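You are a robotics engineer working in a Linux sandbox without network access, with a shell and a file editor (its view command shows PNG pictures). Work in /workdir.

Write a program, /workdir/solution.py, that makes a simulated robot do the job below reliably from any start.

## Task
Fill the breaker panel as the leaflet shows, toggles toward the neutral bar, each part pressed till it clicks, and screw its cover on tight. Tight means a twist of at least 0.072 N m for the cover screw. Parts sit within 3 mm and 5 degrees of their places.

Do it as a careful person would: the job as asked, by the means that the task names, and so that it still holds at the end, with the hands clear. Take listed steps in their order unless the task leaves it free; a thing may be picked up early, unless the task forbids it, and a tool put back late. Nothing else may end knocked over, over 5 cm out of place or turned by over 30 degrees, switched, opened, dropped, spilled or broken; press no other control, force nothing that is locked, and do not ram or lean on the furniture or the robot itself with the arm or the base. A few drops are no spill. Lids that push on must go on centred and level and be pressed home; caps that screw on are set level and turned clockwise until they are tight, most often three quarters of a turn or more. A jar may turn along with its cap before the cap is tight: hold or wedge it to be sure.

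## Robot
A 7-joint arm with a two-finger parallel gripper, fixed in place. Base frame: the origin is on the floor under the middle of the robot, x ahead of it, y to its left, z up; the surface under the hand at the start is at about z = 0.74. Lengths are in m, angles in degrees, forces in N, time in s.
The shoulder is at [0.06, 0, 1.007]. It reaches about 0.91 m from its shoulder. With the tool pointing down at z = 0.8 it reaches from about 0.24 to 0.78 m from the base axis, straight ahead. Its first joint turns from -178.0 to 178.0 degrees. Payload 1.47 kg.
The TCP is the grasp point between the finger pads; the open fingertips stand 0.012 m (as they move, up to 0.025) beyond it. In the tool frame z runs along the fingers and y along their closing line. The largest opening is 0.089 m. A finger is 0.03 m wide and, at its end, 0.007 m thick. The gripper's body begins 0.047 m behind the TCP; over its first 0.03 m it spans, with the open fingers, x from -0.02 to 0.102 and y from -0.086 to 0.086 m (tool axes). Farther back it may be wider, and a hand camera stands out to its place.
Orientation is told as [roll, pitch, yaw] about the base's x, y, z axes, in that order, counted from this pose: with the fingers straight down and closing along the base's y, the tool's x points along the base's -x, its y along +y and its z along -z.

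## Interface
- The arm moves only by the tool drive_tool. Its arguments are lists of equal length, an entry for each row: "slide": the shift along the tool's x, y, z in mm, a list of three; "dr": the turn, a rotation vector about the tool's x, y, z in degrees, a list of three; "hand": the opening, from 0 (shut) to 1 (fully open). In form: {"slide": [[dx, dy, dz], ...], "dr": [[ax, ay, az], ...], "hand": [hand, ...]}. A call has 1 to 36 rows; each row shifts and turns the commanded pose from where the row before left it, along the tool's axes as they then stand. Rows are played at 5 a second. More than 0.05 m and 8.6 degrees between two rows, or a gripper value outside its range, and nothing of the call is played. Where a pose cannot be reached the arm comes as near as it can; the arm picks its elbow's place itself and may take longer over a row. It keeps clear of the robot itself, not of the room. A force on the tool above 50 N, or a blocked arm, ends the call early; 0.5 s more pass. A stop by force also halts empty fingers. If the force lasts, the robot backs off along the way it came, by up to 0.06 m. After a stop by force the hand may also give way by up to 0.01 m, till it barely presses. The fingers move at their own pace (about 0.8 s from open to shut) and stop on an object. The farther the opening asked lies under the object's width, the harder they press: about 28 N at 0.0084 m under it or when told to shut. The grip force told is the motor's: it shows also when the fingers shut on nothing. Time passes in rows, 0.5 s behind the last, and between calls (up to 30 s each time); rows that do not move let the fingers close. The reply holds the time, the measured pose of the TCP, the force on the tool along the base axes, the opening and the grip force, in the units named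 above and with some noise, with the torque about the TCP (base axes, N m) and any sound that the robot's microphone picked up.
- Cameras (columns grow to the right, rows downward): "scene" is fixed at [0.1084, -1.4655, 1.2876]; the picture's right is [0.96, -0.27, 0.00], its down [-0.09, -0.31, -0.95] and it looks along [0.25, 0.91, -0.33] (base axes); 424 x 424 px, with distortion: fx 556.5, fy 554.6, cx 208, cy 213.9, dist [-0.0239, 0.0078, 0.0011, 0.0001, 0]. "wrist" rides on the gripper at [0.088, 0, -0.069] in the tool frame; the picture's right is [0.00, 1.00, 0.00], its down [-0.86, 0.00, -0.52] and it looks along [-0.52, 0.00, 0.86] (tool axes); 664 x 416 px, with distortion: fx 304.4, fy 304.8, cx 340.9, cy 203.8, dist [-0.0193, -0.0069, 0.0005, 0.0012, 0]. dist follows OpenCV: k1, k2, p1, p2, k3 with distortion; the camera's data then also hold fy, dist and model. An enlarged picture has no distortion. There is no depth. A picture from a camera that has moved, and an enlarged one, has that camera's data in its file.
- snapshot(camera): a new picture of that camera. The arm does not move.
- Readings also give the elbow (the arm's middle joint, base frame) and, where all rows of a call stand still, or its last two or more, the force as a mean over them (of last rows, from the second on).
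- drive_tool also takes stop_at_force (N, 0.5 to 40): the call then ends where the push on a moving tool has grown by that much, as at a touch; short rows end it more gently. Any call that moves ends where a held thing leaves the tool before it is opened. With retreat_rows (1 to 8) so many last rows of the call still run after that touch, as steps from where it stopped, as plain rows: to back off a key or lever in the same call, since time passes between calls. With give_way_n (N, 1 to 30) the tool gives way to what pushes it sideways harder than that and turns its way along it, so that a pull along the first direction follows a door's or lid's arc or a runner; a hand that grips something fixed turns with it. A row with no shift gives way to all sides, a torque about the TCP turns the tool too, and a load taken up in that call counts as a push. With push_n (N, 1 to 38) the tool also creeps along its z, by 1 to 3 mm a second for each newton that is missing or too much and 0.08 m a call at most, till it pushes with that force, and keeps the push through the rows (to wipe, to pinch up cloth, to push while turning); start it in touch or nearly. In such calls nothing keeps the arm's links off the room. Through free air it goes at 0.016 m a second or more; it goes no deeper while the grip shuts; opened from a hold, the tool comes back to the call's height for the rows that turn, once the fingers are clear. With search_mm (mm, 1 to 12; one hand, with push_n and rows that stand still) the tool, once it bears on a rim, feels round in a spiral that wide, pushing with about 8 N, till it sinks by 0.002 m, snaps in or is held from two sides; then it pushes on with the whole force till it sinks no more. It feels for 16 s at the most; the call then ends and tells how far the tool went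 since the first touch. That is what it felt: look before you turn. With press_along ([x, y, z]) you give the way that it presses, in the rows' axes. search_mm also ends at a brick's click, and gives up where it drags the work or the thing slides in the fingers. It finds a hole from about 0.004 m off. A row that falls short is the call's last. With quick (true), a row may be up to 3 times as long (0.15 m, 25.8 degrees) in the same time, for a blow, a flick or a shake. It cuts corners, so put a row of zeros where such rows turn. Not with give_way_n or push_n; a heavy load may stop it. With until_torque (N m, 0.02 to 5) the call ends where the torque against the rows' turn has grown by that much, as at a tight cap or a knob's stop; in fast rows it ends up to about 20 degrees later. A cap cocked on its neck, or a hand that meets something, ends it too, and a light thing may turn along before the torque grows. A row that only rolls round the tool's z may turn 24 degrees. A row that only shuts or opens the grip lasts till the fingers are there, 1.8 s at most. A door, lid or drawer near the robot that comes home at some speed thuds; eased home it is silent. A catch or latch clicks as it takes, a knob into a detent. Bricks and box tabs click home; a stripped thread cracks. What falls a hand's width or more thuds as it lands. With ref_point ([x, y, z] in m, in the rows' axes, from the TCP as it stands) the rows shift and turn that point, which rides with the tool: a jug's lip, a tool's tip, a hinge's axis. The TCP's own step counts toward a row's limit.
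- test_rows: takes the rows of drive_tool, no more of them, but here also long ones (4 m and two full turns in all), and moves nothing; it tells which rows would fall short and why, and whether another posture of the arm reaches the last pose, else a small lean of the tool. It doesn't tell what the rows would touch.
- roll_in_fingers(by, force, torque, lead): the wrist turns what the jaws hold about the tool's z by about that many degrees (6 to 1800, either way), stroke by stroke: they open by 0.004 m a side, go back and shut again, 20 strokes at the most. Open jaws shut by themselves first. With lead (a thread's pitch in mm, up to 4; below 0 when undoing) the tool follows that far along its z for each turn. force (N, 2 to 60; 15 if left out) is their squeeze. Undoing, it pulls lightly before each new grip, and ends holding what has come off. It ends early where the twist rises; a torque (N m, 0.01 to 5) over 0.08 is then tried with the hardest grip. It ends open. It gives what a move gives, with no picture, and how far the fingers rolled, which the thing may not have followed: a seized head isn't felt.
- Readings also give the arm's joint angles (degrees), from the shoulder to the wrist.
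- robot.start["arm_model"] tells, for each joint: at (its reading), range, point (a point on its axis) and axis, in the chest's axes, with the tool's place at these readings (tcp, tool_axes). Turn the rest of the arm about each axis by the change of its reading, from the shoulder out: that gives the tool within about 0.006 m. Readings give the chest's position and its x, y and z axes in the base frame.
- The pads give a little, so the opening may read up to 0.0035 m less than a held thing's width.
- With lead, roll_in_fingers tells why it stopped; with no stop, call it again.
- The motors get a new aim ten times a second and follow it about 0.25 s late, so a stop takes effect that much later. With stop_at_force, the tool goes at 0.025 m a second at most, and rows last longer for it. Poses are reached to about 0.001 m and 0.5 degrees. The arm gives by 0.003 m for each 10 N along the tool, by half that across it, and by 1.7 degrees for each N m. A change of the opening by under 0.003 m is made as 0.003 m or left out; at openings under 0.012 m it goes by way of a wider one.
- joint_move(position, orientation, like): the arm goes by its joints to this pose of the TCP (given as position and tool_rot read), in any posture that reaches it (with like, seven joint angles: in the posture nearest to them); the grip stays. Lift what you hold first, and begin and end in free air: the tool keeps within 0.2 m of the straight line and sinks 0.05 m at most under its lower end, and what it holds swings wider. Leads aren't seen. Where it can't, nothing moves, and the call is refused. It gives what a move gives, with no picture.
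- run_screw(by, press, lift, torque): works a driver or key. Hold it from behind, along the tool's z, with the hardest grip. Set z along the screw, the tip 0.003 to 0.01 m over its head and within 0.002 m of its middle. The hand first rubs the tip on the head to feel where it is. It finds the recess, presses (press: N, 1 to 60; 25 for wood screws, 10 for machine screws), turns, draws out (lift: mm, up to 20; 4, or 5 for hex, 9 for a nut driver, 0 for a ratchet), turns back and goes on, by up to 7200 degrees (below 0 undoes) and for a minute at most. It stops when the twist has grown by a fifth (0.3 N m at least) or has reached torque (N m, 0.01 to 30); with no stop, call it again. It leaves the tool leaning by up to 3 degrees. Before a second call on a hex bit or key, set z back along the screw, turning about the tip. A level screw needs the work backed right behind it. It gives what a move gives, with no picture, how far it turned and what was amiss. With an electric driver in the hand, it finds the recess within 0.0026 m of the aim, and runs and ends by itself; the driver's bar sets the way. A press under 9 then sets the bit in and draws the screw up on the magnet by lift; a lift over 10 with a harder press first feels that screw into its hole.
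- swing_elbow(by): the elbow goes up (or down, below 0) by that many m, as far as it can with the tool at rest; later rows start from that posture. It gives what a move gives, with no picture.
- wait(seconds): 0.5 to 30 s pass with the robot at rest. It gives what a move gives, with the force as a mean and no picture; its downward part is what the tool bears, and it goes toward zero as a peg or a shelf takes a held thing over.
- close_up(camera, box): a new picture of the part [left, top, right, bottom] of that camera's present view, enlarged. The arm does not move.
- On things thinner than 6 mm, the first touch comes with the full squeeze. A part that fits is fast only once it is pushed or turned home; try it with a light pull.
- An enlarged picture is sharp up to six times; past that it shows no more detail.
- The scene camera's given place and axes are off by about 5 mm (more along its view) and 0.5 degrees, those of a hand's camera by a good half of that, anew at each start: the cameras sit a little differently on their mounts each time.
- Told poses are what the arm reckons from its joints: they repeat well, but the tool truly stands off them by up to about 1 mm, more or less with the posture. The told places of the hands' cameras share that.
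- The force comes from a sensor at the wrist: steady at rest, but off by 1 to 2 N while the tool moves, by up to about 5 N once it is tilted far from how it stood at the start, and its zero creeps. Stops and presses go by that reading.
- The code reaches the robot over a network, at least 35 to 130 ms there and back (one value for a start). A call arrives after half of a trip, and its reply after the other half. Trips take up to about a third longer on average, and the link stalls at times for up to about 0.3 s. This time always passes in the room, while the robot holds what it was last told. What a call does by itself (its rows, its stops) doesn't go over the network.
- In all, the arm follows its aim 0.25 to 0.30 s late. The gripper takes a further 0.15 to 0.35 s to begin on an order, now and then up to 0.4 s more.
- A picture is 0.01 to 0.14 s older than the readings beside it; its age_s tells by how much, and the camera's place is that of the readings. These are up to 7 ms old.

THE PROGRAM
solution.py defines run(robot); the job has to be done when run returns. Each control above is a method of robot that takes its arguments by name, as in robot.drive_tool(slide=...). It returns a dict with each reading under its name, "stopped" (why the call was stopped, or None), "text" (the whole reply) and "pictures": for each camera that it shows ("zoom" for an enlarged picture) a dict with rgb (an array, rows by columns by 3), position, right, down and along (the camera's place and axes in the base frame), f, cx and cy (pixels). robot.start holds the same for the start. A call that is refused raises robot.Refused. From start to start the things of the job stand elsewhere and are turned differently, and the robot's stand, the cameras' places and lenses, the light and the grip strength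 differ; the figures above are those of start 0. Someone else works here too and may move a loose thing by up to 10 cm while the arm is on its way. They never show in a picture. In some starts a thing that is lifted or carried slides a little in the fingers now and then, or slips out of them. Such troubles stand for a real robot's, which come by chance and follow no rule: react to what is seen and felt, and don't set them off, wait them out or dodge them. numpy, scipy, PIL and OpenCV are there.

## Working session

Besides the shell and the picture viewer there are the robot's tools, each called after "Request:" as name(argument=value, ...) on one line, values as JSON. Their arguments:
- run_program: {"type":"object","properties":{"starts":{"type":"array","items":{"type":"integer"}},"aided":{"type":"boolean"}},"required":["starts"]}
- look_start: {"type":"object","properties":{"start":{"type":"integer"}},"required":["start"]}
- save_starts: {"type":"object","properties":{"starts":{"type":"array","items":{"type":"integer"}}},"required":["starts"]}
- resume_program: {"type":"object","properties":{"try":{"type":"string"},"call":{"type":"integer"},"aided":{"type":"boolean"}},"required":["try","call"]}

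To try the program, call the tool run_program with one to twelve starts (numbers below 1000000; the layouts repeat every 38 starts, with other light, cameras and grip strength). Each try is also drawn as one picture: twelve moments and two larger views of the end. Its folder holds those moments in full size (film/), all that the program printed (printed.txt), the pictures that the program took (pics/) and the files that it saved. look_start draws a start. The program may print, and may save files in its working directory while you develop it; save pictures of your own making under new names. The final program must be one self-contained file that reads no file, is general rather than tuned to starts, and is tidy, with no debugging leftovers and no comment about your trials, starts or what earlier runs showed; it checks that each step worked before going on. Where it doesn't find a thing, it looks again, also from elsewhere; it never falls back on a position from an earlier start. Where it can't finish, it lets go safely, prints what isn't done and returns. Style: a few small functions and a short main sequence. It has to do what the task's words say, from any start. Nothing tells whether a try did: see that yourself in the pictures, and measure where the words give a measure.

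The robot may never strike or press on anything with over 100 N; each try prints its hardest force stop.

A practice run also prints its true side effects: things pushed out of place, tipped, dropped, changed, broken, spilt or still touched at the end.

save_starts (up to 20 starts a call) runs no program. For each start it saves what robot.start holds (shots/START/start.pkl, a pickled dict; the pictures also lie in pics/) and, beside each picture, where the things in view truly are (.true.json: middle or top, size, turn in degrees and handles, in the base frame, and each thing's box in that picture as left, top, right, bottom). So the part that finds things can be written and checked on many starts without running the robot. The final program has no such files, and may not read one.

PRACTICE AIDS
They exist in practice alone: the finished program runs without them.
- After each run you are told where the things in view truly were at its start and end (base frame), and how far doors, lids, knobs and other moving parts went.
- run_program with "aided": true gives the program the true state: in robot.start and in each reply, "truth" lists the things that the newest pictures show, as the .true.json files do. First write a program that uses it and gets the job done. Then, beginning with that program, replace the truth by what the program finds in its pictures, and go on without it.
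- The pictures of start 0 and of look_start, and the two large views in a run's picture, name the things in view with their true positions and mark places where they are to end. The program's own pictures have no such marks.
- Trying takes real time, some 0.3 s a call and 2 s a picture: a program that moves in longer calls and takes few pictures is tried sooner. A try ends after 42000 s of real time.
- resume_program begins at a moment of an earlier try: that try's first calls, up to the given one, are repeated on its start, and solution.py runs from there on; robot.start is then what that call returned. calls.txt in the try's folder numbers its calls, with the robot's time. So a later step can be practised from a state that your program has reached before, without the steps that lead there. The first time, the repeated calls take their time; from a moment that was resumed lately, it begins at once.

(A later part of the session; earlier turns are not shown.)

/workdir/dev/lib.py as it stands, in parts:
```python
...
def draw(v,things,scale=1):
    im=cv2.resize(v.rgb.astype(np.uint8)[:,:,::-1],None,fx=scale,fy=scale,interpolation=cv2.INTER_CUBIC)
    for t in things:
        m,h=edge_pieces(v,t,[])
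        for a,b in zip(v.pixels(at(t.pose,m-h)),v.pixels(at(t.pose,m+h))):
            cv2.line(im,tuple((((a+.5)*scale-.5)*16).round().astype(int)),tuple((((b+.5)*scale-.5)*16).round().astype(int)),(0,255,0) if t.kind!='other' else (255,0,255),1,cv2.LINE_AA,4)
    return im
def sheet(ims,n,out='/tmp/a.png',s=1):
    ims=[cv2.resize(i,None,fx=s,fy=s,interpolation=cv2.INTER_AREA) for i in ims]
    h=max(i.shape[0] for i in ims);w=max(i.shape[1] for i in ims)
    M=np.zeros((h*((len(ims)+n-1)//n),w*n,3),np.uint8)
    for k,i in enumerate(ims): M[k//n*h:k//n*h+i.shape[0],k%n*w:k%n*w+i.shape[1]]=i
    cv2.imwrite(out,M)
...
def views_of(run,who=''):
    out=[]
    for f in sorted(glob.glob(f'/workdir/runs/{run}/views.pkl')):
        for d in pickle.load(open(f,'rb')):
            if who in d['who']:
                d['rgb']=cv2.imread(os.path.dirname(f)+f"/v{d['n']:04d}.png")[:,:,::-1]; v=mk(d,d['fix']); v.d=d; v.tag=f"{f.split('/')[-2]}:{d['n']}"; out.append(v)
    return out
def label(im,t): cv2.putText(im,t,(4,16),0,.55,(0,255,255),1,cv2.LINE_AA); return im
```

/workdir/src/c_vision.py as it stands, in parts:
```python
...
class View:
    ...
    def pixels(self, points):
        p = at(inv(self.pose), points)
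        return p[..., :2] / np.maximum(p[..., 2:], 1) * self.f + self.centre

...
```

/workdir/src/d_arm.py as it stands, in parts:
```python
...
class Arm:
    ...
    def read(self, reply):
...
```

```bash
cd /workdir; cat src/f_handling.py src/g_job.py
```

```text
# ---------------------------------------------------------------- taking and putting down

PLAY, HOVER, STEEPEST = 12.0, 75.0, 77.0
Grip = collections.namedtuple("Grip", "pose width flaw play", defaults=[PLAY])
SIGHT = unit([-88, 0, 85])


def pinches(middle, across, width, depths, sides=(0,), angles=range(0, 360, 15), rolls=(0, 180), flaw=0):
    """Tool poses in a thing's frame that close across it; the first depth and the first side are the best."""
    axes = frame(middle, across, -UP if across[2] == 0 else [1, 0, 0])
    return [Grip(axes @ turn(y=angle) @ turn(z=roll) @ shift(side, 0, depth - tip_reach(width)), width,
                 flaw + abs(depth - depths[0]) + abs(side - sides[0]) / 2)
            for depth, side, angle, roll in itertools.product(depths, sides, angles, rolls)]


# The grips by which the parts are fitted.
FITTING = {BAR: pinches([0, 0, 0], [1, 0, 0], 12, [0], angles=[0]),
           **dict.fromkeys([BREAKER, BLANK], pinches([0, 0, 53], [1, 0, 0], 38, [7], [5], angles=[0], rolls=[180])),
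           COVER: pinches([HANDLE, 0, 12], [1, 0, 0], 12, [3], angles=[0]),
           SCREW: pinches([0, 0, 0], [0, 1, 0], 9, [3], [12.5], angles=[-80], rolls=[180])}


def is_sound(shape, grip):
    """Whether both pads bear on the thing, and nothing else of the hand comes near it."""
    hand, tip = hand_shape(grip.width + 6), tip_reach(grip.width)
    for side in (1 - grip.width / 2, grip.width / 2 - 1):
        pad = [[x, side, tip - back] for x in range(-14, 15, 2) for back in range(1, 30, 2)]
        if 4 * np.sum(shape.distance(at(grip.pose, pad)) < 0) < 45:
            return False
    return min(shape.distance(at(grip.pose, hand.points)).min(),
               hand.distance(at(inv(grip.pose), shape.points)).min()) > 1.4


def scoops(bench, screw, margin):
    """Grips of a lying screw with the fingertips just off what it lies on; it turns to fit as they shut."""
    ends, reach = at(screw.pose, [[0, 0, 0], [0, 0, -15]]), tip_reach(9)
    tilts = [(pitch, 0) for pitch in range(-32, 33, 8)] + list(itertools.product((0, 16, -16), (12, -12)))
    for spin, (pitch, lean) in itertools.product(square_spins(bench), tilts):
        axes = shift(*ends[0]) @ turn(z=spin) @ DOWN @ turn(y=pitch) @ turn(x=lean)
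        spread, askew = at(inv(axes) @ screw.pose, SCREW.corners)[:, 1], abs(axes[:3, 1] @ screw.pose[:3, 2])
        opening = round(np.ptp(spread) + 5)
        for side, rise in itertools.product(np.arange(-13.5, 14, 1.5), (0, 2, 5)):
            pose = axes @ shift(side, (spread.max() + spread.min()) / 2, -reach)
            pose = pose @ shift(z=(screw.lowest + rise - hand_at(pose, opening).lowest) / pose[2, 2])
            x, _, z = at(inv(pose), ends).T
            head, tip = np.minimum(15 - np.abs(x), reach - z)
            hold = min(head, tip + 2 if askew > 0.75 else 4, 4)
            if hold >= 1.5:
                flaw = 6 * (4 - hold) + 8 * askew + abs(lean) / 3 + abs(side) / 10 + bench.rng.uniform(0, 3)
                yield Grip(inv(screw.pose) @ shift(z=margin + 0.1) @ pose, 9, flaw, opening - 9)


def square_spins(bench):
    """Headings all round, among them those that are square to the panel."""
    return heading(bench.panel.pose[:3, 0]) + np.arange(0, 360, 15)


@functools.lru_cache(maxsize=None)
def grips_for(shape):
    """All the ways to hold a thing of that shape."""
    if shape is COVER:
        grips = (pinches([HANDLE, 0, 12], [1, 0, 0], 12, (6, 2, -2, -5), (0, 8, -8))
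                 + pinches([HANDLE, 0, 12], [0, 1, 0], 48, (6, 2, -2, -5), (0, 6, -6), flaw=10))
    elif shape is BAR:
        shape = Shape(BAR.solids[:1])
        grips = [grip._replace(flaw=grip.flaw + 20 * (grip.pose[1, :3] @ SIGHT) ** 8)
                 for y in (0, 15, -15, 30, -30) for across, width in (([1, 0, 0], 12), ([0, 0, 1], 16))
                 for grip in pinches([0, y, 0], across, width, (3, -1, -5, -9), flaw=abs(y) / 5)]
    else:
        grips = (pinches([0, 0, 26], [1, 0, 0], 72, (7, 2, -2, -6), (0, 7, -7))
                 + pinches([0, 0, 53], [1, 0, 0], 38, (6, 1, -3, -7), (0, 5, -5, 10, -10), flaw=15)
                 + pinches([12, 0, 30], [0, 0, 1], 60, (7, 2, -2, -6), (0, 6, -6, 12, -12), flaw=20))
        for x, z in ((0, 50), (22, 25), (-22, 25), (0, 15)):
            grips += pinches([x, 0, z], [0, 1, 0], 24, (8, 0), flaw=25)
    grips = [grip for grip in grips if is_sound(shape, grip)]
    return grips + [grip._replace(flaw=grip.flaw + 30, play=6) for grip in grips]


def slant(pose):
    """How far the tool is tilted from straight down."""
    return np.degrees(np.arccos(np.clip(-pose[2, 2], -1, 1)))


def backed_off(pose):
    return pose @ shift(z=-HOVER)


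def lifted(pose):
    return shift(z=HOVER) @ pose


def has_access(bench, place, grip, obstacles, margin):
    """Whether the hand can work by a grip on a thing at a place, with the ways to it from behind and above free."""
    pose, kinematics = place @ grip.pose, bench.arm.kinematics
    shut = hand_at(pose, grip.width)
    if shut.lowest < TABLE + 1.4 or clearance(shut, obstacles, margin, table=False) < margin:
        return False
    ways = between(backed_off(pose), pose, 19)[::-1] + between(pose, lifted(pose), 25)
    if any(clearance(hand_at(stop, grip.width + grip.play), obstacles, margin, table=False) < margin for stop in ways):
        return False
    joints = kinematics.posture(pose)
    return (joints is not None and clearance(kinematics.wrist(joints), obstacles) > 15
            and all(kinematics.follow(stop, joints) is not None
                    for stop in (backed_off(pose), lifted(pose), shift(z=-8) @ pose)))


def usable(bench, thing, grips, rest, margin):
    """The grips, the best first, by which a thing can be taken as it lies and be put down as rest lies."""
    slants = np.array([[slant(lying.pose @ grip.pose) for lying in (thing, rest)] for grip in grips])
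    for n in np.argsort([grip.flaw for grip in grips] + (slants ** 2).sum(1) / 200):
        if (slants[n].max() < STEEPEST and hand_at(rest.pose @ grips[n].pose, grips[n].width).lowest > TABLE + 1.4
                and has_access(bench, thing.pose, grips[n], bench.obstacles(thing), margin)):
            yield grips[n]


def free_places(bench, thing):
    """Open places on the table: roomy, near, away from the table's edge and not beyond the panel, if may be."""
    places = Chart(shift(z=TABLE + 2), (150, 700), (-600, 600), 20).points.reshape(-1, 3)
    room = np.min([other.shape.distance(at(inv(other.pose), places)) for other in bench.obstacles(thing)], 0)
    edge = inset(bench.table, places)
    reach = np.linalg.norm((places - bench.arm.kinematics.points[0])[:, :2], axis=1)
    back = inv(bench.panel.pose)
    beyond = PANEL.screen(at(back, places), at(back, [*thing.middle[:2], TABLE + 2])) > 0
    cost = (np.abs(reach - 450) / 6 + np.linalg.norm(places - thing.middle, axis=1) / 15
            - np.minimum(room, 90) - np.minimum(edge, 150) / 2 + 40 * beyond)
    cost[np.minimum(room, edge) < thing.shape.radius + 5] = np.inf
    for _ in range(8):
        if np.isfinite(cost.min()):
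            place = places[cost.argmin()]
            cost[np.linalg.norm(places - place, axis=1) < 60] = np.inf
            yield place - 2 * UP


def stagings(bench, thing, grip, rest):
    """Where a thing held by a grip can be put down turned by rest."""
    for place in free_places(bench, thing):
        outward = unit((place - bench.arm.kinematics.points[0]) * [1, 1, 0])
        staged = [resting(thing.kind, turn(z=angle) @ rest, place) for angle in range(0, 360, 30)]
        for goal in sorted(staged, key=lambda goal: -outward @ (goal.pose @ grip.pose)[:3, :3] @ [1, 0, 3]):
            if has_access(bench, goal.pose, grip._replace(play=PLAY), bench.obstacles(thing), 10):
                yield goal


def next_rests(thing):
    """How a thing is to be put down next on its way to standing upright."""
    if thing.shape is BAR and abs(thing.pose[2, 1]) < 0.5 and thing.pose[2, 2] < 0.5:
        return ON_SIDE
    return UPRIGHT


def ways_on(bench, thing, margin):
    """Grips that bring a thing nearer to its place, each with the rest that follows (None for the place)."""
    if thing.stray and thing.shape is not COVER:
        return
    if thing.pose[2, 2] > 0.5 or thing.shape is SCREW:
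        yield from ((grip, None) for grip in usable(bench, thing, FITTING[thing.shape], thing, margin))
        return
    yield from ways_over(bench, thing, next_rests(thing), margin)


def is_on_head(thing):
    return thing.shape is SCREW and thing.pose[2, 2] < -0.8


def settled(thing):
    """A thing as it will lie once it is let go."""
    if thing.shape is not SCREW:
        return thing
    return resting("screw", turn(z=heading(thing.pose[:3, 2])) @ LYING, [*thing.middle[:2], TABLE])


def ways_over(bench, thing, rests, margin):
    """The best few grips that take a thing over into each of the rests."""
    grips = list(scoops(bench, thing, margin)) if thing.shape is SCREW else grips_for(thing.shape)
    for rest in rests:
        after = resting(thing.kind, rest, TABLE * UP)
        for grip in itertools.islice(usable(bench, thing, grips, after, margin), 6):
            yield grip, rest


def ways_out(thing, obstacles):
    """The best level shifts of a thing with their merits: not blocked, and ending with much room round it."""
    probes = np.vstack([ring(thing.shape.radius + more, z) for more, z in ((3, 1), (9, 1), (12, 10), (22, 10), (32, 10))])

    def merit(way):
        block = min(clearance(thing.moved(shift(*way * share + 2 * UP)), obstacles, 0) for share in np.arange(1, 9) / 8)
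        room = np.min([other.shape.distance(at(inv(other.pose), probes + thing.middle + way)) for other in obstacles], 0)
        return np.sum(room > 1) + 8 * block - np.linalg.norm(way) / 10

    ways = np.vstack([ring(length, 0) for length in (18, 30, 50, 80)])
    return sorted(zip(map(merit, ways), ways), key=lambda pair: -pair[0])[:12]


def sweeps(bench, thing):
    """Ways to move a thing with a fingertip behind it or on its top: merit, grip, shift and number of strokes."""
    centre = np.zeros(3) if thing.shape is SCREW else thing.shape.middle
    top = at(thing.pose, centre) + 200 * thing.shape.screen(centre[None], centre + 200 * thing.pose[2, :3])[0] * UP
    corners, height = at(thing.pose, thing.shape.corners) - thing.middle, 13 if is_on_head(thing) else 1.6
    for (merit, way), spin, finger in itertools.product(ways_out(thing, bench.obstacles(thing)), square_spins(bench), (0, 1, -1)):
        axes, ahead, width = turn(z=spin) @ DOWN, unit(way), 50 * abs(finger)
        tool = axes @ shift(0, finger * (width / 2 + 3.5), -tip_reach(width))
        half, along = np.array([15, 3.5 if finger else 7]), np.abs(ahead @ axes[:3, :2]) + 1e-6
        behind = [*thing.middle[:2], thing.lowest + height] + ahead * ((corners @ ahead).min() - half @ along - 2)
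        for side in (0, 4, -4):
            pose = shift(*behind + side * cross(UP, ahead)) @ tool
            yield merit + 10 + half[::-1] @ along - abs(side), Grip(pose, width, 0, 0), way, 1
        for back in range(-12, 13, 3):
            pose = shift(*top - back * np.sign(ahead @ axes[:3, 0]) * axes[:3, 0]) @ tool
            yield merit + min((half + [back, 0]) / along) / 2, Grip(pose, width, 0, 0), way, 3


def sweep(bench, thing):
    """Moves a thing that can't be gripped toward the open."""
    arm, others = bench.arm, bench.obstacles(thing)
    for _, grip, way, strokes in sorted(sweeps(bench, thing), key=lambda option: bench.rng.uniform(0, 5) - option[0]):
        if all(has_access(bench, shift(*way * share), grip, others, 1.2) for share in (0, 1, 0.7, 0.4, 0.2)):
            arm.grip(grip.width)
            bench.hover(grip.pose, lifted)
            for _ in range(strokes):
                if not arm.move(shift(z=6) @ grip.pose, 5, stop_at_force=4):
                    arm.move(shift(z=-4) @ grip.pose, 1, stop_at_force=3)
                    arm.move(shift(*way - (strokes > 1) * UP) @ arm.aim, 3, stop_at_force=15)
                arm.move(shift(z=8) @ arm.aim)
            arm.move(lifted(arm.aim), 10)
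            return


def next_move(bench, thing):
    """The grip to take a thing by, and where to put it down if it can't go to its place yet."""
    aside, margins = sorted(KINDS[thing.kind].rests, key=lambda rest: -rest[2, :3] @ thing.pose[2, :3]), (5, 1.2)
    if thing.shape is SCREW:
        aside, margins = [shift(*-thing.pose[:3, 3]) @ thing.pose], (2.4, 1.4) * (thing.stray or not is_on_head(thing))
    for grip, rest in itertools.chain(ways_on(bench, thing, 5), ways_on(bench, thing, 1.5),
                                      *[ways_over(bench, thing, aside, margin) for margin in margins]):
        if rest is None:
            return grip, None
        for goal in itertools.islice(stagings(bench, thing, grip, rest), 24):
            with bench.without(thing):
                if any(ways_on(bench, settled(goal), 5)):
                    return grip, goal
    sweep(bench, thing)
    raise Trouble(f"the {thing.kind} part could not be gripped where it lay")


def locate(bench, known, kind):
    """The handiest of the known parts of a kind, as it lies now."""
    if kind == "screw":
        known.sort(key=lambda thing: thing.stray)
    else:
        known = sorted(known, key=lambda t: np.linalg.norm(t.middle[:2]) - 1000 * t.pose[2, 2] - 3000 * t.stray)[:1]
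    for old in known:
        thing = old if old.stray and kind != "screw" else inspect(bench, old)
        bench.loose.remove(old)
        if thing:
            bench.loose.append(thing)
            return thing
    raise Trouble(f"no {kind} part is in sight")


def take(bench, thing, grip):
    """Checks a thing's place from just behind the grip, and grips it."""
    arm, others = bench.arm, bench.obstacles(thing)
    arm.grip(grip.width + grip.play)
    bench.hover(thing.pose @ grip.pose, backed_off)
    view = bench.picture(thing.middle, thing.shape.radius + 10)
    slack = 1.5 if thing.shape is SCREW else 4
    if not thing.stray and refit(thing, [view], (slack, slack, 0, 0, 0, 3), others) < 0.45:
        raise Trouble(f"the {thing.kind} part is not where it was")
    pose = thing.pose @ grip.pose
    if arm.move(shift(z=2 * (thing.shape is SCREW)) @ pose, 5, stop_at_force=5):
        raise Trouble(f"something is in the way to the {thing.kind} part")
    if thing.shape is SCREW:
        arm.move(shift(z=-5) @ pose, 1, stop_at_force=2)
    arm.grip(0)
    scooped = thing.shape is SCREW and grip.flaw > 0
    if not (3.5 < arm.width < 19 if scooped else abs(arm.width - grip.width) < (5.5 if thing.stray else 3)):
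        raise Trouble(f"the fingers missed the {thing.kind} part")
    bench.loose.remove(thing)
    arm.load, bench.taken_at = Thing(thing.kind, thing.shape, inv(grip.pose)), pose


def carry(bench, goal):
    """Takes the load over its goal."""
    arm = bench.arm
    pose = goal @ inv(arm.load.pose)
    if not arm.glide([pose, backed_off(pose)], bench.obstacles()):
        arm.move(lifted(arm.aim), 15)
        bench.hover(pose, lifted)


def check_load(bench):
    """Sees how the load sits in the fingers; gives that view."""
    arm = bench.arm
    view = bench.picture(at(arm.pose, arm.load.middle), arm.load.shape.radius + 25)
    held = arm.load.moved(view.hand.pose)
    slack = (0, 0.3, 2.1, 0, 2, 0) if held.shape is SCREW else (4, 1, 4, 0, 6, 0)
    if refit(held, [view], slack, axes=view.hand.pose) < 0.55:
        raise Trouble(f"the {held.kind} part has shifted in the fingers")
    arm.load = held.moved(inv(view.hand.pose))
    return view


def release(bench, things, play=PLAY):
    """Opens the fingers, notes the load among the things, and backs off."""
    arm = bench.arm
    things.append(arm.load.moved(arm.pose))
    arm.load = None
    arm.grip(arm.width + play)
    arm.move(backed_off(arm.aim), 15)
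    return things[-1]


def put(bench, goal):
    """Sets the load down on the table."""
    arm = bench.arm
    carry(bench, goal.pose)
    if goal.shape is not SCREW:
        check_load(bench)
    pose = goal.pose @ inv(arm.load.pose)
    if arm.move(shift(z=18 if goal.shape is SCREW else 10) @ pose, 5, stop_at_force=5):
        raise Trouble(f"something is in the way of the {goal.kind} part")
    arm.move(shift(z=-3) @ pose, 1, stop_at_force=2.5)
    thing = release(bench, bench.loose)
    thing.pose = goal.pose
    return thing


def fetch(bench, kind):
    """Gets a part into the hand as it is to be fitted, by way of the table as often as that takes."""
    thing = locate(bench, [thing for thing in bench.loose if thing.kind == kind], kind)
    for _ in range(5):
        grip, goal = next_move(bench, thing)
        take(bench, thing, grip)
        if goal is None:
            return
        unsure, thing = thing.stray or thing.shape is SCREW, put(bench, goal)
        if unsure:
            thing = locate(bench, [thing], kind)
    raise Trouble(f"the {kind} part does not come upright")


def recover(bench):
    """Puts a load back where it was taken, and gets the hand clear."""
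    arm = bench.arm
    if arm.load:
        arm.move(lifted(arm.aim), 10)
        bench.hover(bench.taken_at, lifted)
        arm.move(shift(z=-3) @ bench.taken_at, 3, stop_at_force=3)
        release(bench, bench.loose)
    elif arm.pose[2, 3] < TABLE + 110:
        arm.grip(min(89, arm.width + PLAY))
        arm.move(backed_off(arm.aim), 10)


# ---------------------------------------------------------------- the job

ATTEMPTS, TIGHT = 14, 0.072


def line_up(bench, place, marks=PANEL):
    """The tool's pose that puts the load at a place in the panel, as one picture of it and the marks shows."""
    arm, seen = bench.arm, Thing("panel", marks, bench.panel.pose)
    view = check_load(bench)
    others = [thing for thing in bench.fixed if marks is PANEL or thing.shape is COVER] + [arm.load.moved(arm.pose)]
    if fit(seen, [view], (0.5, 0.5, 0, 0, 0, 0.1), others, spans=(1.5, 0.8)) > 0.5:
        bench.panel.pose = seen.pose
    return bench.panel.pose @ place @ inv(arm.load.pose)


def press(arm, seat):
    """Presses down toward a seat step by step, yielding sideways; tells whether it clicked."""
    arm.drive([shift(z=10) @ seat] * 2 + [shift(z=6) @ seat])
    for _ in range(14):
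        stopped = arm.move(shift(*0.3 * arm.force[:2] * (arm.force[2] > 3), -4) @ arm.aim)
        if "snap" in arm.text:
            arm.move(arm.pose)
            return True
        if stopped or (arm.force[2] > 10 and arm.pose[2, 3] > seat[2, 3] + 3.5):
            break
    return False


def press_home(bench, place, aside=0):
    """Lowers the load, that far aside at first, and presses it into its place till it clicks."""
    arm, kind = bench.arm, bench.arm.load.kind
    beside = shift(0, aside, 14) @ place
    carry(bench, bench.panel.pose @ beside)
    if arm.move(line_up(bench, beside), 5, stop_at_force=5):
        raise Trouble(f"something is in the way of the {kind} part")
    for x, y in ((0, 0), (0.9, -0.5), (-0.9, -0.5), (0, -1.3), (0, 0.9), (1.5, 0), (-1.5, 0), (0, 0)):
        seat = line_up(bench, shift(x, y) @ place)
        if press(arm, seat):
            bench.wanted.remove(kind)
            release(bench, bench.fixed).pose = bench.panel.pose @ place
            return
        arm.move(shift(z=14) @ seat, 10)
    raise Trouble(f"the {kind} part did not click")


def clear_box(bench):
    """Takes any screw that lies in the box out onto the table."""
    for _ in range(4):
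        bench.before = panel_views(bench)
        specks = screws_on(bench.before, [None] * 6, bench.panel, FLOOR + 0.5, [bench.panel])
        screw = next(filter(None, (inspect(bench, speck) for speck in specks)), None)
        if screw is None:
            return
        bench.loose.append(screw)
        grip, goal = next_move(bench, screw)
        take(bench, screw, grip)
        put(bench, goal)
    raise Trouble("the box does not get empty")


def fit_bar(bench):
    fetch(bench, "bar")
    press_home(bench, shift(TROUGH, 0, 28))


def fit_breaker(bench, kind, y):
    fetch(bench, kind)
    press_home(bench, shift(0, y, SOCKET), aside=-3)


def fit_cover(bench):
    """Lowers the cover over the breakers till it lies on the rim."""
    arm, place = bench.arm, shift(z=RIM)
    fetch(bench, "cover")
    carry(bench, bench.panel.pose @ place)
    arm.move(shift(z=22) @ line_up(bench, place, ROW), 4, stop_at_force=5)
    for _ in range(5):
        seat = line_up(bench, place, ROW)
        arm.drive([shift(z=20) @ seat] * 2)
        arm.move(shift(z=-5) @ seat, 1.5, stop_at_force=8)
        if arm.pose[2, 3] < seat[2, 3] + 5:
            bench.wanted.remove("cover")
            release(bench, bench.fixed, play=6).pose = bench.panel.pose @ place
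            return
        arm.move(shift(z=22) @ seat, 4)
    raise Trouble("the cover does not go over the breakers")


def sink(arm, seat):
    """Feels round for a hole with the load's tip; tells whether it went in."""
    rings = [ring(radius, 0, n=n) for radius, n in ((0, 1), (0.9, 6), (1.7, 12))]
    for offset in np.vstack(rings):
        arm.drive([shift(*offset + 11 * UP) @ seat] * 2)
        arm.move(shift(*offset - 2 * UP) @ seat, 1, stop_at_force=2.5)
        if seat[2, 3] + 1.5 < arm.pose[2, 3] < seat[2, 3] + 5:
            arm.move(shift(z=-3) @ arm.pose, 1, stop_at_force=4)
        if arm.pose[2, 3] < seat[2, 3] + 3.5:
            return True
        arm.move(shift(*offset + 11 * UP) @ seat)
    return False


def head_height(bench, y):
    """How far the head of the screw in the hole at y stands off the cover; None if no screw stands there."""
    screw = Thing("screw", SCREW, bench.panel.pose @ shift(0, y, LID + 4.5))
    views = bench.look_twice(screw.pose[:3, 3], 25, 150, 30)
    if refit(screw, views, (1, 1, 2.5, 0, 0, 0), bench.fixed) < 0.8:
        return None
    x, off, z = at(inv(bench.panel.pose), screw.pose[:3, 3]) - [0, y, LID + 2]
    return z if np.hypot(x, off) < 2.5 and z < 8 else None


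def set_screw(bench, y):
    """Stands a screw in the hole at y."""
    arm = bench.arm
    if not bench.wary:
        bench.before = panel_views(bench)
    fetch(bench, "screw")
    places = [shift(0, y, LID + 7) @ turn(z=angle - np.sign(y) * 90) for angle in (0, 20, -20, 40, -40)]
    place = next((place for place in places if has_access(
        bench, bench.panel.pose @ place, FITTING[SCREW][0], bench.obstacles(), 1)), places[0])
    carry(bench, bench.panel.pose @ place)
    arm.move(shift(z=15) @ line_up(bench, place, ROW), 5, stop_at_force=4)
    if not sink(arm, line_up(bench, place, ROW)):
        raise Trouble("the screw does not go into its hole")
    release(bench, [], play=6)
    if head_height(bench, y) is None:
        raise Trouble("the screw does not stand in its hole")


def stroke(arm, centre, aside, swing, pace, **stop):
    """Turns a head clockwise by pace a row, held aside of the pads' middle; tells whether it soon stood the torque."""
    def arc(first, last, step=8):
        angles = np.linspace(first, last, 2 + int(abs(last - first) / step))
        return [spun(centre, angle) @ shift(aside) for angle in angles]

    arm.drive(arc(0, swing))
    arm.grip(0)
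    if abs(arm.width - 9) > 2:
        raise Trouble("the fingers missed the screw's head")
    first, stopped = arm.pose, arm.drive(arc(swing, -swing, pace), **stop)
    turned = gap(first, arm.pose)[1]
    held = "torque grew" in (stopped or "") and abs(arm.width - 9) < 2 and turned < 33
    arm.grip(15)
    arm.drive(arc(swing - turned, 0))
    return held


def straddle(bench, y):
    """Sets the fingertips on the cover round the screw at y; gives the pose that centres them, and x's outward sign."""
    arm, hole = bench.arm, bench.panel.pose @ shift(0, y, LID + tip_reach(9))
    side = np.sign(hole[:2, 1] @ hole[:2, 3])
    centre, outward = hole @ turn(z=90 * side) @ turn(x=180), side * np.sign(y)
    beside = centre @ shift(11 * outward)
    arm.grip(15)
    bench.hover(beside, backed_off)
    if arm.move(shift(z=4) @ beside, 4, stop_at_force=4):
        raise Trouble("something is in the way to the screw")
    arm.move(shift(z=-4) @ beside, 1, stop_at_force=2)
    centre[2, 3] = arm.pose[2, 3]
    return centre, outward


def tighten(bench, y):
    """Runs the screw at y down in long strokes that pass beside the breakers, and tightens it in short, slow ones."""
    arm = bench.arm
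    if head_height(bench, y) is None:
        set_screw(bench, y)
    centre, outward = straddle(bench, y)
    for _ in range(45):
        if (all(stroke(arm, centre, 11 * outward, 49, 8, until_torque=TIGHT) for _ in range(2))
                and any(stroke(arm, centre, 3 * outward, 15, 2, until_torque=TIGHT) for _ in range(6))):
            break
    else:
        raise Trouble("the screw does not get tight")
    # The wrist springs back at a stop, so the last strokes have none: they turn on till the fingers slip.
    for _ in range(10):
        stroke(arm, centre, 3 * outward, 15, 1)
    arm.move(backed_off(arm.aim), 10)
    if (head_height(bench, y) or 0) > 2.5:
        raise Trouble("the screw's head does not lie on the cover")


def begin(bench):
    find_panel(bench)
    survey(bench)


def persist(bench, step, *arguments):
    """Does a step; after each trouble it gets the hand clear, looks at the table anew and tries again."""
    for attempt in range(ATTEMPTS):
        bench.wary = attempt > 0
        try:
            if attempt and bench.table:
                recover(bench)
                survey(bench)
            step(bench, *arguments)
            return True
        except (Trouble, bench.robot.Refused) as trouble:
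            print(f"Trouble: {trouble}.")
    return False


def withdraw(bench):
    """Sets down what is held and takes the hand up."""
    for _ in range(2):
        with contextlib.suppress(Trouble, bench.robot.Refused):
            recover(bench)
            bench.arm.move(bench.arm.raised(bench.arm.aim, 150), 10, stop_at_force=10)
            return


STEPS = [("looking round", begin), ("clearing the box", clear_box), ("the neutral bar", fit_bar),
         *[(f"part {n + 1} of the row", fit_breaker, LEAFLET_ORDER[n], y) for n, y in enumerate(SLOTS)],
         ("the cover", fit_cover),
         ("setting the left screw", set_screw, POST), ("setting the right screw", set_screw, -POST),
         ("tightening the left screw", tighten, POST), ("tightening the right screw", tighten, -POST)]


def run(robot):
    bench, left = Bench(robot), list(STEPS)
    while left and persist(bench, *left[0][1:]):
        left.pop(0)
    withdraw(bench)
    print("Not done: " + "; ".join(step[0] for step in left) if left else "The panel is filled and closed.")
```

```bash
cd /workdir; cat dev/lib.py dev/debug.py dev/full.py; cat src/cc_stray.py
```

```text
import pickle,time,glob,json,sys,os
exec(''.join(open(f).read() for f in sorted(glob.glob('/workdir/src/*.py'))))
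def mk(d,fix,w=89):
    T=d['told']; return View(dict(position=T[:3,3]/1000,down=T[:3,1],along=T[:3,2],f=d['f'],cx=d['centre'][0],cy=d['centre'][1],rgb=d['rgb']),fix,hand_at(d['hand'],d.get('w',w)))
def draw(v,things,scale=1):
    im=cv2.resize(v.rgb.astype(np.uint8)[:,:,::-1],None,fx=scale,fy=scale,interpolation=cv2.INTER_CUBIC)
    for t in things:
        m,h=edge_pieces(v,t,[])
        for a,b in zip(v.pixels(at(t.pose,m-h)),v.pixels(at(t.pose,m+h))):
            cv2.line(im,tuple((((a+.5)*scale-.5)*16).round().astype(int)),tuple((((b+.5)*scale-.5)*16).round().astype(int)),(0,255,0) if t.kind!='other' else (255,0,255),1,cv2.LINE_AA,4)
    return im
def sheet(ims,n,out='/tmp/a.png',s=1):
    ims=[cv2.resize(i,None,fx=s,fy=s,interpolation=cv2.INTER_AREA) for i in ims]
    h=max(i.shape[0] for i in ims);w=max(i.shape[1] for i in ims)
    M=np.zeros((h*((len(ims)+n-1)//n),w*n,3),np.uint8)
    for k,i in enumerate(ims): M[k//n*h:k//n*h+i.shape[0],k%n*w:k%n*w+i.shape[1]]=i
    cv2.imwrite(out,M)
def survey(s):
    f=sorted(glob.glob(f'/workdir/runs/*_start{s}/survey.pkl'))[-1]; d=pickle.load(open(f,'rb'))
    fix=np.eye(4); cal=[mk(x,fix) for x in d['cal']]; sv=[mk(x,fix,0) for x in d['survey']]
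    p=Thing('panel',PANEL,pickle.load(open('/workdir/dev/panels.pkl','rb'))[s]); p.pose[2,3]=740; calibrate(p,cal+([sv[2]] if len(cal)<6 else [])); survey.leaflet=mk(d['leaflet'],fix) if 'leaflet' in d else None
    return p,cal,sv

def truth(s):
    out={}
    for c in ('scene','wrist'):
        for t in json.load(open(f'/workdir/shots/{s}/pics/000_{c}.true.json'))['things']: out[tuple(t['centre'])]=t
    return list(out.values())
def dims(make,p0,cases,spans=(1.5,1,.6,.6),free=(1,1,0,0,0,1)):
    """cases: list of (view, pose, others); make(params)->(lines, occluding shape or None). Fits params and a small pose change per case."""
    p=np.array(p0,float); n=len(p); fr=np.nonzero(free)[0]; X=np.zeros((len(cases),6))
    for span in spans:
        lines,occ=make(p); lines=np.array(lines,float); mid,half,idx=pieces(lines,7); frac=np.linalg.norm(mid-lines[idx,0],axis=1)/np.linalg.norm(lines[idx,1]-lines[idx,0],axis=1); M=[]
        for k,(v,pose,others) in enumerate(cases):
            P=pose@motion(X[k]); ok=v.sees(at(P,mid),others+([Thing('x',occ,P)] if occ else []))
            if ok.sum()<6: continue
            f,ac,w=edges_near(v,at(P,mid[ok]),half[ok]@P[:3,:3].T,span); M.append((k,ok,f,ac,w/v.scale(P[:3,3])/(.3*span)))
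        def res(x):
            L=np.array(make(x[:n],True)[0] if make.__code__.co_argcount>1 else make(x[:n])[0],float); m=L[idx,0]+(L[idx,1]-L[idx,0])*frac[:,None]; X[:,fr]=x[n:].reshape(len(cases),-1)
            return np.concatenate([((cases[k][0].pixels(at(cases[k][1]@motion(X[k]),m[ok]))-f)*ac).sum(1)*w for k,ok,f,ac,w in M]+[(x[:n]-p0)/3,x[n:]/2])
        x=least_squares(res,np.r_[p,X[:,fr].ravel()],loss='cauchy',max_nfev=12).x; res(x); p=x[:n]
    return p,X
def thaw(ts): return [Thing(k,Shape([Solid(x) for x in c]) if c else PANEL if k=='panel' else ROW if k=='row' else KINDS[k].shape,P) for k,P,c in ts]
def views_of(run,who=''):
    out=[]
    for f in sorted(glob.glob(f'/workdir/runs/{run}/views.pkl')):
        for d in pickle.load(open(f,'rb')):
            if who in d['who']:
                d['rgb']=cv2.imread(os.path.dirname(f)+f"/v{d['n']:04d}.png")[:,:,::-1]; v=mk(d,d['fix']); v.d=d; v.tag=f"{f.split('/')[-2]}:{d['n']}"; out.append(v)
    return out
def label(im,t): cv2.putText(im,t,(4,16),0,.55,(0,255,255),1,cv2.LINE_AA); return im

# ======== dev only
import pickle, time, sys, glob, traceback
class Rec:
    def __init__(s,r): s.r=r; s.start=r.start; s.Refused=r.Refused; s.n=0; s.clock=0; s.log=open('log.txt','w'); s.views=[]
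    def __getattr__(s,name):
        f=getattr(s.r,name)
        def g(**k):
            try: r=f(**k)
            except s.Refused as e: s.log.write(f'   refused {name} {str(e)[:80]}\n'); raise
            if name=='test_rows':
                s.n+=1
                if 'every row is in reach' not in r: s.log.write(f'   test_rows {r["text"][18:30]} {r["text"].split("(")[1][:32]}\n')
                return r
            s.n+=1; s.clock=r.get('clock',s.clock); s.last=r
            if 'position' in r:
                ex=[l[:170 if 'limit' in l else 60] for l in r['text'].split('\n') if not l.startswith(('stops so far','hardest press','clock','position','tool_rot','force','mean force','moment','grip_','joint','elbow','chest'))]
                o={a:b for a,b in k.items() if a not in('slide','dr','hand','position','orientation','like')}
                s.log.write(f"  {s.n} {s.clock} {name[:5]}{len(k.get('hand',[]))} {o or ''} {np.round(np.multiply(r['position'],1000),1).tolist()} {r['tool_rot']} F{r.get('mean force',r['force'])} M{r['moment']} w{r['grip_width']*1000:.1f} J{[round(j) for j in r['joint angles']]} {ex or ''}\n"); s.log.flush()
            return r
        return g
R=None
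def log(*a):
    t=' '.join(str(np.round(x,2).tolist()) if isinstance(x,(np.ndarray,float,np.floating)) else str(x) for x in a); R.log.write(f'[{R.n} {R.clock}] {t}\n'); R.log.flush()
def six(T): return np.r_[T[:3,3],rotvec(T)].round(1)
_pic=Bench.picture
def picture(s,*a,**k):
    v=_pic(s,*a,**k); v.n=R.n; cv2.imwrite(f'v{R.n:04d}.png',v.rgb.astype(np.uint8)[:,:,::-1])
    R.views.append(dict(n=R.n,told=v.told,f=v.f,centre=v.centre,hand=v.hand.pose,w=s.arm.width,fix=s.fix.copy(),who='<'.join(f.name for f in traceback.extract_stack()[-2:-7:-1] if f.name not in('g','<listcomp>')),things=freeze(s.fixed+s.loose),load=freeze([s.arm.load] if s.arm.load else []),table=freeze([s.table] if s.table else []),fits=[]))
    pickle.dump(R.views,open('views.pkl','wb')); return v
Bench.picture=picture
def freeze(ts): return [(x.kind,x.pose.copy(),None if x.shape is PANEL or (x.kind in KINDS and x.shape is KINDS[x.kind].shape) else [o.corners for o in x.shape.solids]) for x in ts]
def thaw(ts): return [Thing(k,Shape([Solid(x) for x in c]) if c else PANEL if k=='panel' else KINDS[k].shape,P) for k,P,c in ts]
def fitlog(_fit):
  def fit(thing,views,slack,*a,**k):
    P=thing.pose.copy(); q=_fit(thing,views,slack,*a,**k); who=sys._getframe(1).f_code.co_name
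    if who not in('spot','fallen','calibrate','leaflet_in','refit','screw_near'):
        A=k.get('axes'); A=np.eye(4) if A is None else A; C=shift(*at(P,thing.shape.middle)); C[:3,:3]=A[:3,:3]
        log('fit',who,thing.kind,'q',float(q),six(inv(C)@thing.pose@inv(P)@C)); R.views[-1]['fits'].append(('row' if thing.shape is ROW else thing.kind,P,thing.pose.copy(),q)); pickle.dump(R.views,open('views.pkl','wb'))
    return q
  return fit
fit=fitlog(fit); refit=fitlog(refit)
_glide=Arm.glide
def glide(s,*a):
    t=time.process_time(); r=_glide(s,*a); log('glide',r,'cpu',time.process_time()-t); return r
Arm.glide=glide
def traced(name):
    f=globals()[name]
    def g(*a,**k):
        t=time.process_time()
        try: r=f(*a,**k)
        except Trouble as e: log(name,'TROUBLE',e); raise
        if name=='next_move': log(name,a[1].kind,a[1].middle.round(),'w',r[0].width,'play',r[0].play,'flaw',r[0].flaw,'slant',slant(a[1].pose@r[0].pose),*(('->',slant(r[1].pose@r[0].pose),r[1].middle.round()) if r[1] else ()),'cpu',time.process_time()-t)
        elif name=='locate': log(name,r.kind,r.middle.round(1),'up',r.pose[2,:3].round(1),'stray'*r.stray)
        elif name=='fallen': log(name,a[2],*((r.middle.round(),r.pose[2,:3].round(1),edge_quality(a[0],r,a[3])) if r else [None]),'cpu',time.process_time()-t)
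        elif name=='screws_on': log(name,[at(inv(a[2].pose),x.middle).round().tolist() for x in r])
        elif name=='screw_near': log(name,*((at(inv(a[2].pose),r.pose[:3,3]),r.pose[2,2],edge_quality(a[0],r,a[3])) if r else [None]))
        elif name=='sweep': log('swept cpu',time.process_time()-t)
        elif name=='press': log(name,r,'aim-off',(inv(a[1])@a[0].pose)[:3,3])
        elif name=='survey': log(name,[(x.kind,*x.middle[:2].round().astype(int).tolist()) for x in a[0].loose],'cpu',time.process_time()-t)
        elif name=='calibrate': log(name,r,six(a[0].pose))
        return r
    globals()[name]=g
for name in ('next_move','locate','survey','calibrate','take','put','press_home','recover','fit_cover','set_screw','tighten','fallen','screws_on','screw_near','press','clear_box','sweep'): traced(name)
def checkpoint(b,tag):
    pickle.dump(dict(n=R.n,fix=b.fix,mounts=b.mounts,mount=b.mount,lens={k:v for k,v in b.lens.items()},fixed=freeze(b.fixed),loose=freeze(b.loose),table=freeze([b.table]),wanted=b.wanted,aim=b.arm.aim,opening=b.arm.opening,pose=b.arm.pose,kin=b.arm.kinematics.__dict__,last={k:v for k,v in R.last.items() if k!='pictures'},arm={k:getattr(b.arm,k) for k in('pose','width','joints','force','moment','stopped','text')}),open(f'ck_{tag}.pkl','wb')); log('CHECKPOINT',tag)
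def restore(robot,path):
    d=pickle.load(open(path,'rb')); b=Bench.__new__(Bench); a=b.arm=Arm.__new__(Arm); a.robot=b.robot=robot; a.kinematics=Kinematics.__new__(Kinematics); a.kinematics.__dict__=d['kin']; a.load=None
    a.__dict__.update(d['arm']); a.aim=d['aim']; a.opening=d['opening']; b.fix=d['fix']; b.mounts=d.get('mounts',[d['mount']]); b.lens=d['lens']; b.fixed=thaw(d['fixed']); b.loose=thaw(d['loose']); b.table=thaw(d['table'])[0]; b.panel=b.fixed[1]; b.wanted=d['wanted']; b.surveys=1; R.n=d['n']
    return b
_run=run
def run(robot):
    global R; R=Rec(robot)
    _persist=persist
    def logged(b,step,*a):
        log('STEP',step.__name__,*a); return _persist(b,step,*a)
    globals()['persist']=logged
    try: _run(R)
    except Exception: log('CRASH',traceback.format_exc()); raise
    log('END')


# ---------------------------------------------------------------- things that fell

TWINS = {BREAKER: [np.eye(4), turn(z=180)], BAR: KINDS["bar"].rests}


class Evidence:
    """For every other pixel of a view: how high the known things stand, and what speaks for a light or a dark part."""

    def __init__(self, view, earlier, colour, known):
        self.view, pixels = view, np.mgrid[:view.size[1]:2, :view.size[0]:2][::-1].transpose(1, 2, 0)
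        self.ground = view.ground(pixels, TABLE)
        self.relief = np.full(pixels.shape[:2], TABLE)
        for thing in known:
            mask, back = view.cover([thing])[::2, ::2], inv(thing.pose)
            if mask.any():
                share = thing.shape.screen(at(back, self.ground[mask]), at(back, view.eye))
                self.relief[mask] = np.maximum(self.relief[mask], TABLE + share * (view.eye[2] - TABLE))
        was = np.median(view.smooth, axis=(0, 1))
        if earlier:
            was = earlier.sample(earlier.smooth, earlier.pixels(view.ground(pixels, TABLE + 15)))
        rise = np.log((view.smooth[::2, ::2] + 25) / (was + 25))
        tones = {name: tone[::2, ::2] for name, tone in view.tones.items()}
        pale = ramp(rise[..., 2], 0.12, 0.3) * (tones["white"] + tones["wood"]) * (was.min(-1) > 0)
        light = pale if colour == "white" else tones[colour]
        dark = tones["dark"] * ramp(np.abs(rise).max(2), 0.15, 0.4)
        self.free = view.free[::2, ::2] & ~view.cover([t for t in known if t.shape is not PANEL], 1)[::2, ::2]
        self.signs = np.stack([light - 0.7 * (1 - light), 0.2 * dark - 0.7 * (1 - tones["dark"])])
        self.signs = np.minimum(self.signs, self.free) * view.free[::2, ::2]

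    def guesses(self, count, near, reach, rng):
        """Places near a spot that lie on the rays through pixels of the light part."""
        ground, relief = (values[self.signs[0] > 0.5] for values in (self.ground, self.relief))
        if not len(ground):
            return ground
        some = rng.integers(len(ground), size=count)
        share = (relief[some] - TABLE + rng.uniform(0, 80, count)) / (self.view.eye[2] - TABLE)
        places = ground[some] + share[:, None] * (self.view.eye - ground[some])
        return places[np.linalg.norm((places - near)[:, :2], axis=1) < reach]

    def support(self, points, normals, dark):
        """How far the view speaks for each of many surfaces."""
        cells = (self.view.pixels(points) / 2 + 0.5).astype(int)
        inside = np.clip(cells, 0, np.array(self.relief.shape[::-1]) - 1)
        column, row = inside[..., 0], inside[..., 1]
        rays = self.view.eye - points
        facing = np.maximum(np.einsum("tpk,tpk->tp", normals, rays), 0) / np.linalg.norm(rays, axis=2)
        shown = (cells == inside).all(2) & (points[..., 2] > self.relief[row, column] - 2)
        return (self.signs[dark, row, column] * facing * shown).mean(1)


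def likeliest_poses(evidences, shape, middles, rng):
    """Tries many ways for a shape to lie round the middles, and betters the best of them; gives poses and their support."""
    places, normals, dark = shape.skin

    def support(middles, turns):
        axes = turns.as_matrix().transpose(0, 2, 1)
        points = places @ axes + middles[:, None]
        return 4 * np.mean([e.support(points, normals @ axes, dark) for e in evidences], axis=0)

    turns = Rotation.random(len(middles), rng)
    if shape is COVER:
        turns = Rotation.from_euler("zxy", rng.uniform(-1, 1, (len(middles), 3)) * [180, 25, 25], degrees=True)
    scores = support(middles, turns)
    for count, spread in zip(np.geomspace(300, 4, 24).astype(int), np.geomspace(0.25, 0.025, 24)):
        best = np.argsort(-scores)[:count].repeat(900 // count)
        noise = rng.normal(0, spread, (len(best), 6)) * (np.arange(len(best)) % (900 // count) > 0)[:, None]
        middles, turns = middles[best] + 0.6 * shape.radius * noise[:, :3], Rotation.from_rotvec(noise[:, 3:]) * turns[best]
        scores = support(middles, turns)
        fittest = scores.reshape(count, -1).argmax(1) + np.arange(count) * (900 // count)
        middles, turns, scores = middles[fittest], turns[fittest], scores[fittest]
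    return [(shift(*middle) @ turn(*rotation) @ shift(*-shape.middle), score)
            for middle, rotation, score in zip(middles, turns.as_rotvec(degrees=True), scores)]


def fallen(views, earlier, kind, known, near, reach):
    """A thing of a kind within reach of a spot, however it lies; or None. The earlier views show the place without it."""
    shape, colour, _ = KINDS[kind]
    rng, evidences = np.random.default_rng(0), [Evidence(v, old, colour, known) for v, old in zip(views, earlier)]
    best, most, spans = None, 1.35, np.array([6, 3, 1.5, 1]) * (1 + (shape is COVER))
    for wider in (1, 1, 1.7, 1.7):
        middles = np.vstack([e.guesses(6000 // len(views), near, wider * reach, rng) for e in evidences])
        for pose, support in likeliest_poses(evidences, shape, middles, rng) if len(middles) > 300 else []:
            for twin in TWINS.get(shape, UPRIGHT):
                thing = Thing(kind, shape, pose @ twin, stray=True)
                quality = fit(thing, views, (5, 5, 5, 8, 8, 8), known, spans)
                if support + 2 * quality > most and clearance(thing, known) > -6:
                    best, most = thing, support + 2 * quality
        if most > 1.9:
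            break
    return best
```

```bash
cd /workdir; ls runs/046_start49 | head -50; ls runs/046_start49 | wc -l; cat runs/046_start49/printed.txt | tail -30; du -sh runs; df -h /workdir
```

```text
calls.txt
film
film.png
log.txt
pics
printed.txt
solution.py
v0001.png
v0003.png
v0005.png
v0008.png
v0010.png
v0012.png
v0014.png
v0016.png
v0018.png
v0020.png
v0023.png
v0025.png
v0027.png
v0029.png
v0031.png
v0033.png
v0036.png
v0038.png
v0040.png
v0042.png
v0044.png
v0046.png
v0048.png
v0051.png
v0056.png
v0064.png
v0069.png
v0076.png
v0081.png
v0083.png
v0092.png
v0095.png
v0100.png
v0107.png
v0112.png
v0114.png
v0119.png
v0124.png
v0136.png
v0139.png
v0145.png
v0153.png
v0159.png
282
Trouble: the white part is not where it was.
Trouble: no screw part is in sight.
Trouble: no screw part is in sight.
Trouble: no screw part is in sight.
Trouble: no screw part is in sight.
Trouble: no screw part is in sight.
Trouble: no screw part is in sight.
Trouble: no screw part is in sight.
Trouble: no screw part is in sight.
Trouble: no screw part is in sight.
Trouble: no screw part is in sight.
Trouble: no screw part is in sight.
Trouble: no screw part is in sight.
Trouble: no screw part is in sight.
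Trouble: no screw part is in sight.
Not done: setting the right screw; tightening the left screw; tightening the right screw
7.7G	runs
Filesystem      Size  Used Avail Use% Mounted on
/dev/vda        252G  9.2G   73G  12% /
```

```bash
cd /workdir; grep -E "survey|STEP|calibrate|screw_near|screws_on|TROUBLE" runs/046_start49/log.txt | cut -c1-330 | head -70; cat > dev/x.py <<'E'
exec(open('/workdir/dev/lib.py').read())
vs=[v for v in views_of('046_start49','survey') if 'find_strays' not in v.d['who']]
print([v.d['n'] for v in vs])
P=np.array([297,-16,742.])
ims=[]
for v in vs[:6]+vs[12:18]:
    im=draw(v,[]); p=v.pixels(P); cv2.circle(im,tuple(p.round().astype(int)),14,(0,0,255),1); ims.append(label(im,v.tag))
sheet(ims,3,s=0.8)
E
python3 dev/x.py
```

```text
[0 0] STEP begin
[18 30.4] calibrate 0.23 [535.1, 19.5, 739.4, 0.0, 0.0, -0.1]
[33 50.7] survey [('cover', 459, 433), ('blue', 433, -271), ('red', 658, 4), ('green', 448, -498), ('white', 363, -119), ('red', 570, -487), ('blue', 367, 128), ('red', 320, -287), ('bar', 632, 230), ('clutter', 518, -365), ('clutter', 677, -215), ('screw', 596, -312)] cpu 15.28
[33 50.7] STEP clear_box
[46 83.1] screws_on []
[46 83.1] STEP fit_bar
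[90 179.7] STEP fit_breaker blue 76.2
[134 259.7] STEP fit_breaker red 50.8
[167 336.2] STEP fit_breaker green 25.4
[212 421.9] STEP fit_breaker white 0.0
[217 435.9] take TROUBLE the white part is not where it was
[232 461.3] survey [('cover', 459, 432), ('white', 321, -198), ('red', 658, 4), ('blue', 433, -271), ('red', 570, -487), ('clutter', 517, -366), ('clutter', 677, -215), ('screw', 596, -312)] cpu 5.13
[281 554.2] STEP fit_breaker red -25.4
[341 676.2] STEP fit_breaker blue -50.8
[375 749.5] STEP fit_breaker red -76.2
[422 851.8] STEP fit_cover
[439 890.8] STEP set_screw 109.0
[456 917.4] screw_near [54.31, -329.45, 5.0] 0.17 0.9300000071525574
[485 982.8] STEP set_screw -109.0
[498 1000.0] locate TROUBLE no screw part is in sight
[524 1036.8] screws_on []
[524 1036.8] survey [('clutter', 518, -365), ('clutter', 676, -215)] cpu 5.16
[524 1036.8] locate TROUBLE no screw part is in sight
[550 1076.3] screws_on []
[550 1076.3] survey [('clutter', 518, -365), ('clutter', 676, -215)] cpu 6.25
[550 1076.3] locate TROUBLE no screw part is in sight
[576 1114.4] screws_on []
[576 1114.4] survey [('clutter', 517, -366), ('clutter', 677, -215)] cpu 6.99
[576 1114.4] locate TROUBLE no screw part is in sight
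[602 1154.0] screws_on []
[602 1154.0] survey [('clutter', 518, -365), ('clutter', 676, -216)] cpu 8.65
[602 1154.0] locate TROUBLE no screw part is in sight
[628 1197.5] screws_on []
[628 1197.5] survey [('clutter', 519, -365), ('clutter', 676, -216)] cpu 8.23
[628 1197.5] locate TROUBLE no screw part is in sight
[654 1240.0] screws_on []
[654 1240.0] survey [('clutter', 517, -366), ('clutter', 677, -215)] cpu 8.56
[654 1240.0] locate TROUBLE no screw part is in sight
[680 1281.8] screws_on []
[680 1281.8] survey [('clutter', 517, -365), ('clutter', 676, -216)] cpu 8.06
[680 1281.8] locate TROUBLE no screw part is in sight
[706 1325.9] screws_on []
[706 1325.9] survey [('clutter', 518, -365), ('clutter', 677, -215)] cpu 7.75
[706 1325.9] locate TROUBLE no screw part is in sight
[732 1368.5] screws_on []
[732 1368.5] survey [('clutter', 518, -366), ('clutter', 677, -215)] cpu 7.78
[732 1368.5] locate TROUBLE no screw part is in sight
[758 1409.7] screws_on []
[758 1409.7] survey [('clutter', 519, -365), ('clutter', 676, -216)] cpu 7.51
[758 1409.7] locate TROUBLE no screw part is in sight
[784 1450.5] screws_on []
[784 1450.5] survey [('clutter', 519, -365), ('clutter', 676, -215)] cpu 8.32
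[784 1450.5] locate TROUBLE no screw part is in sight
[810 1494.9] screws_on []
[810 1494.9] survey [('clutter', 518, -366), ('clutter', 676, -216)] cpu 8.35
[810 1494.9] locate TROUBLE no screw part is in sight
[836 1540.5] screws_on []
[836 1540.5] survey [('clutter', 518, -365), ('clutter', 676, -215)] cpu 7.95
[836 1540.5] locate TROUBLE no screw part is in sight
[23, 25, 27, 29, 31, 33, 222, 224, 226, 228, 230, 232, 501, 503, 505, 507, 509, 511, 527, 529, 531, 533, 535, 537, 553, 555, 557, 559, 561, 563, 579, 581, 583, 585, 587, 589, 605, 607, 609, 611, 613, 615, 631, 633, 635, 637, 639, 641, 657, 659, 661, 663, 665, 667, 683, 685, 687, 689, 691, 693, 709, 711, 713, 715, 717, 719, 735, 737, 739, 741, 743, 745, 761, 763, 765, 767, 769, 771, 787, 789, 791, 793, 795, 797, 813, 815, 817, 819, 821, 823]
```

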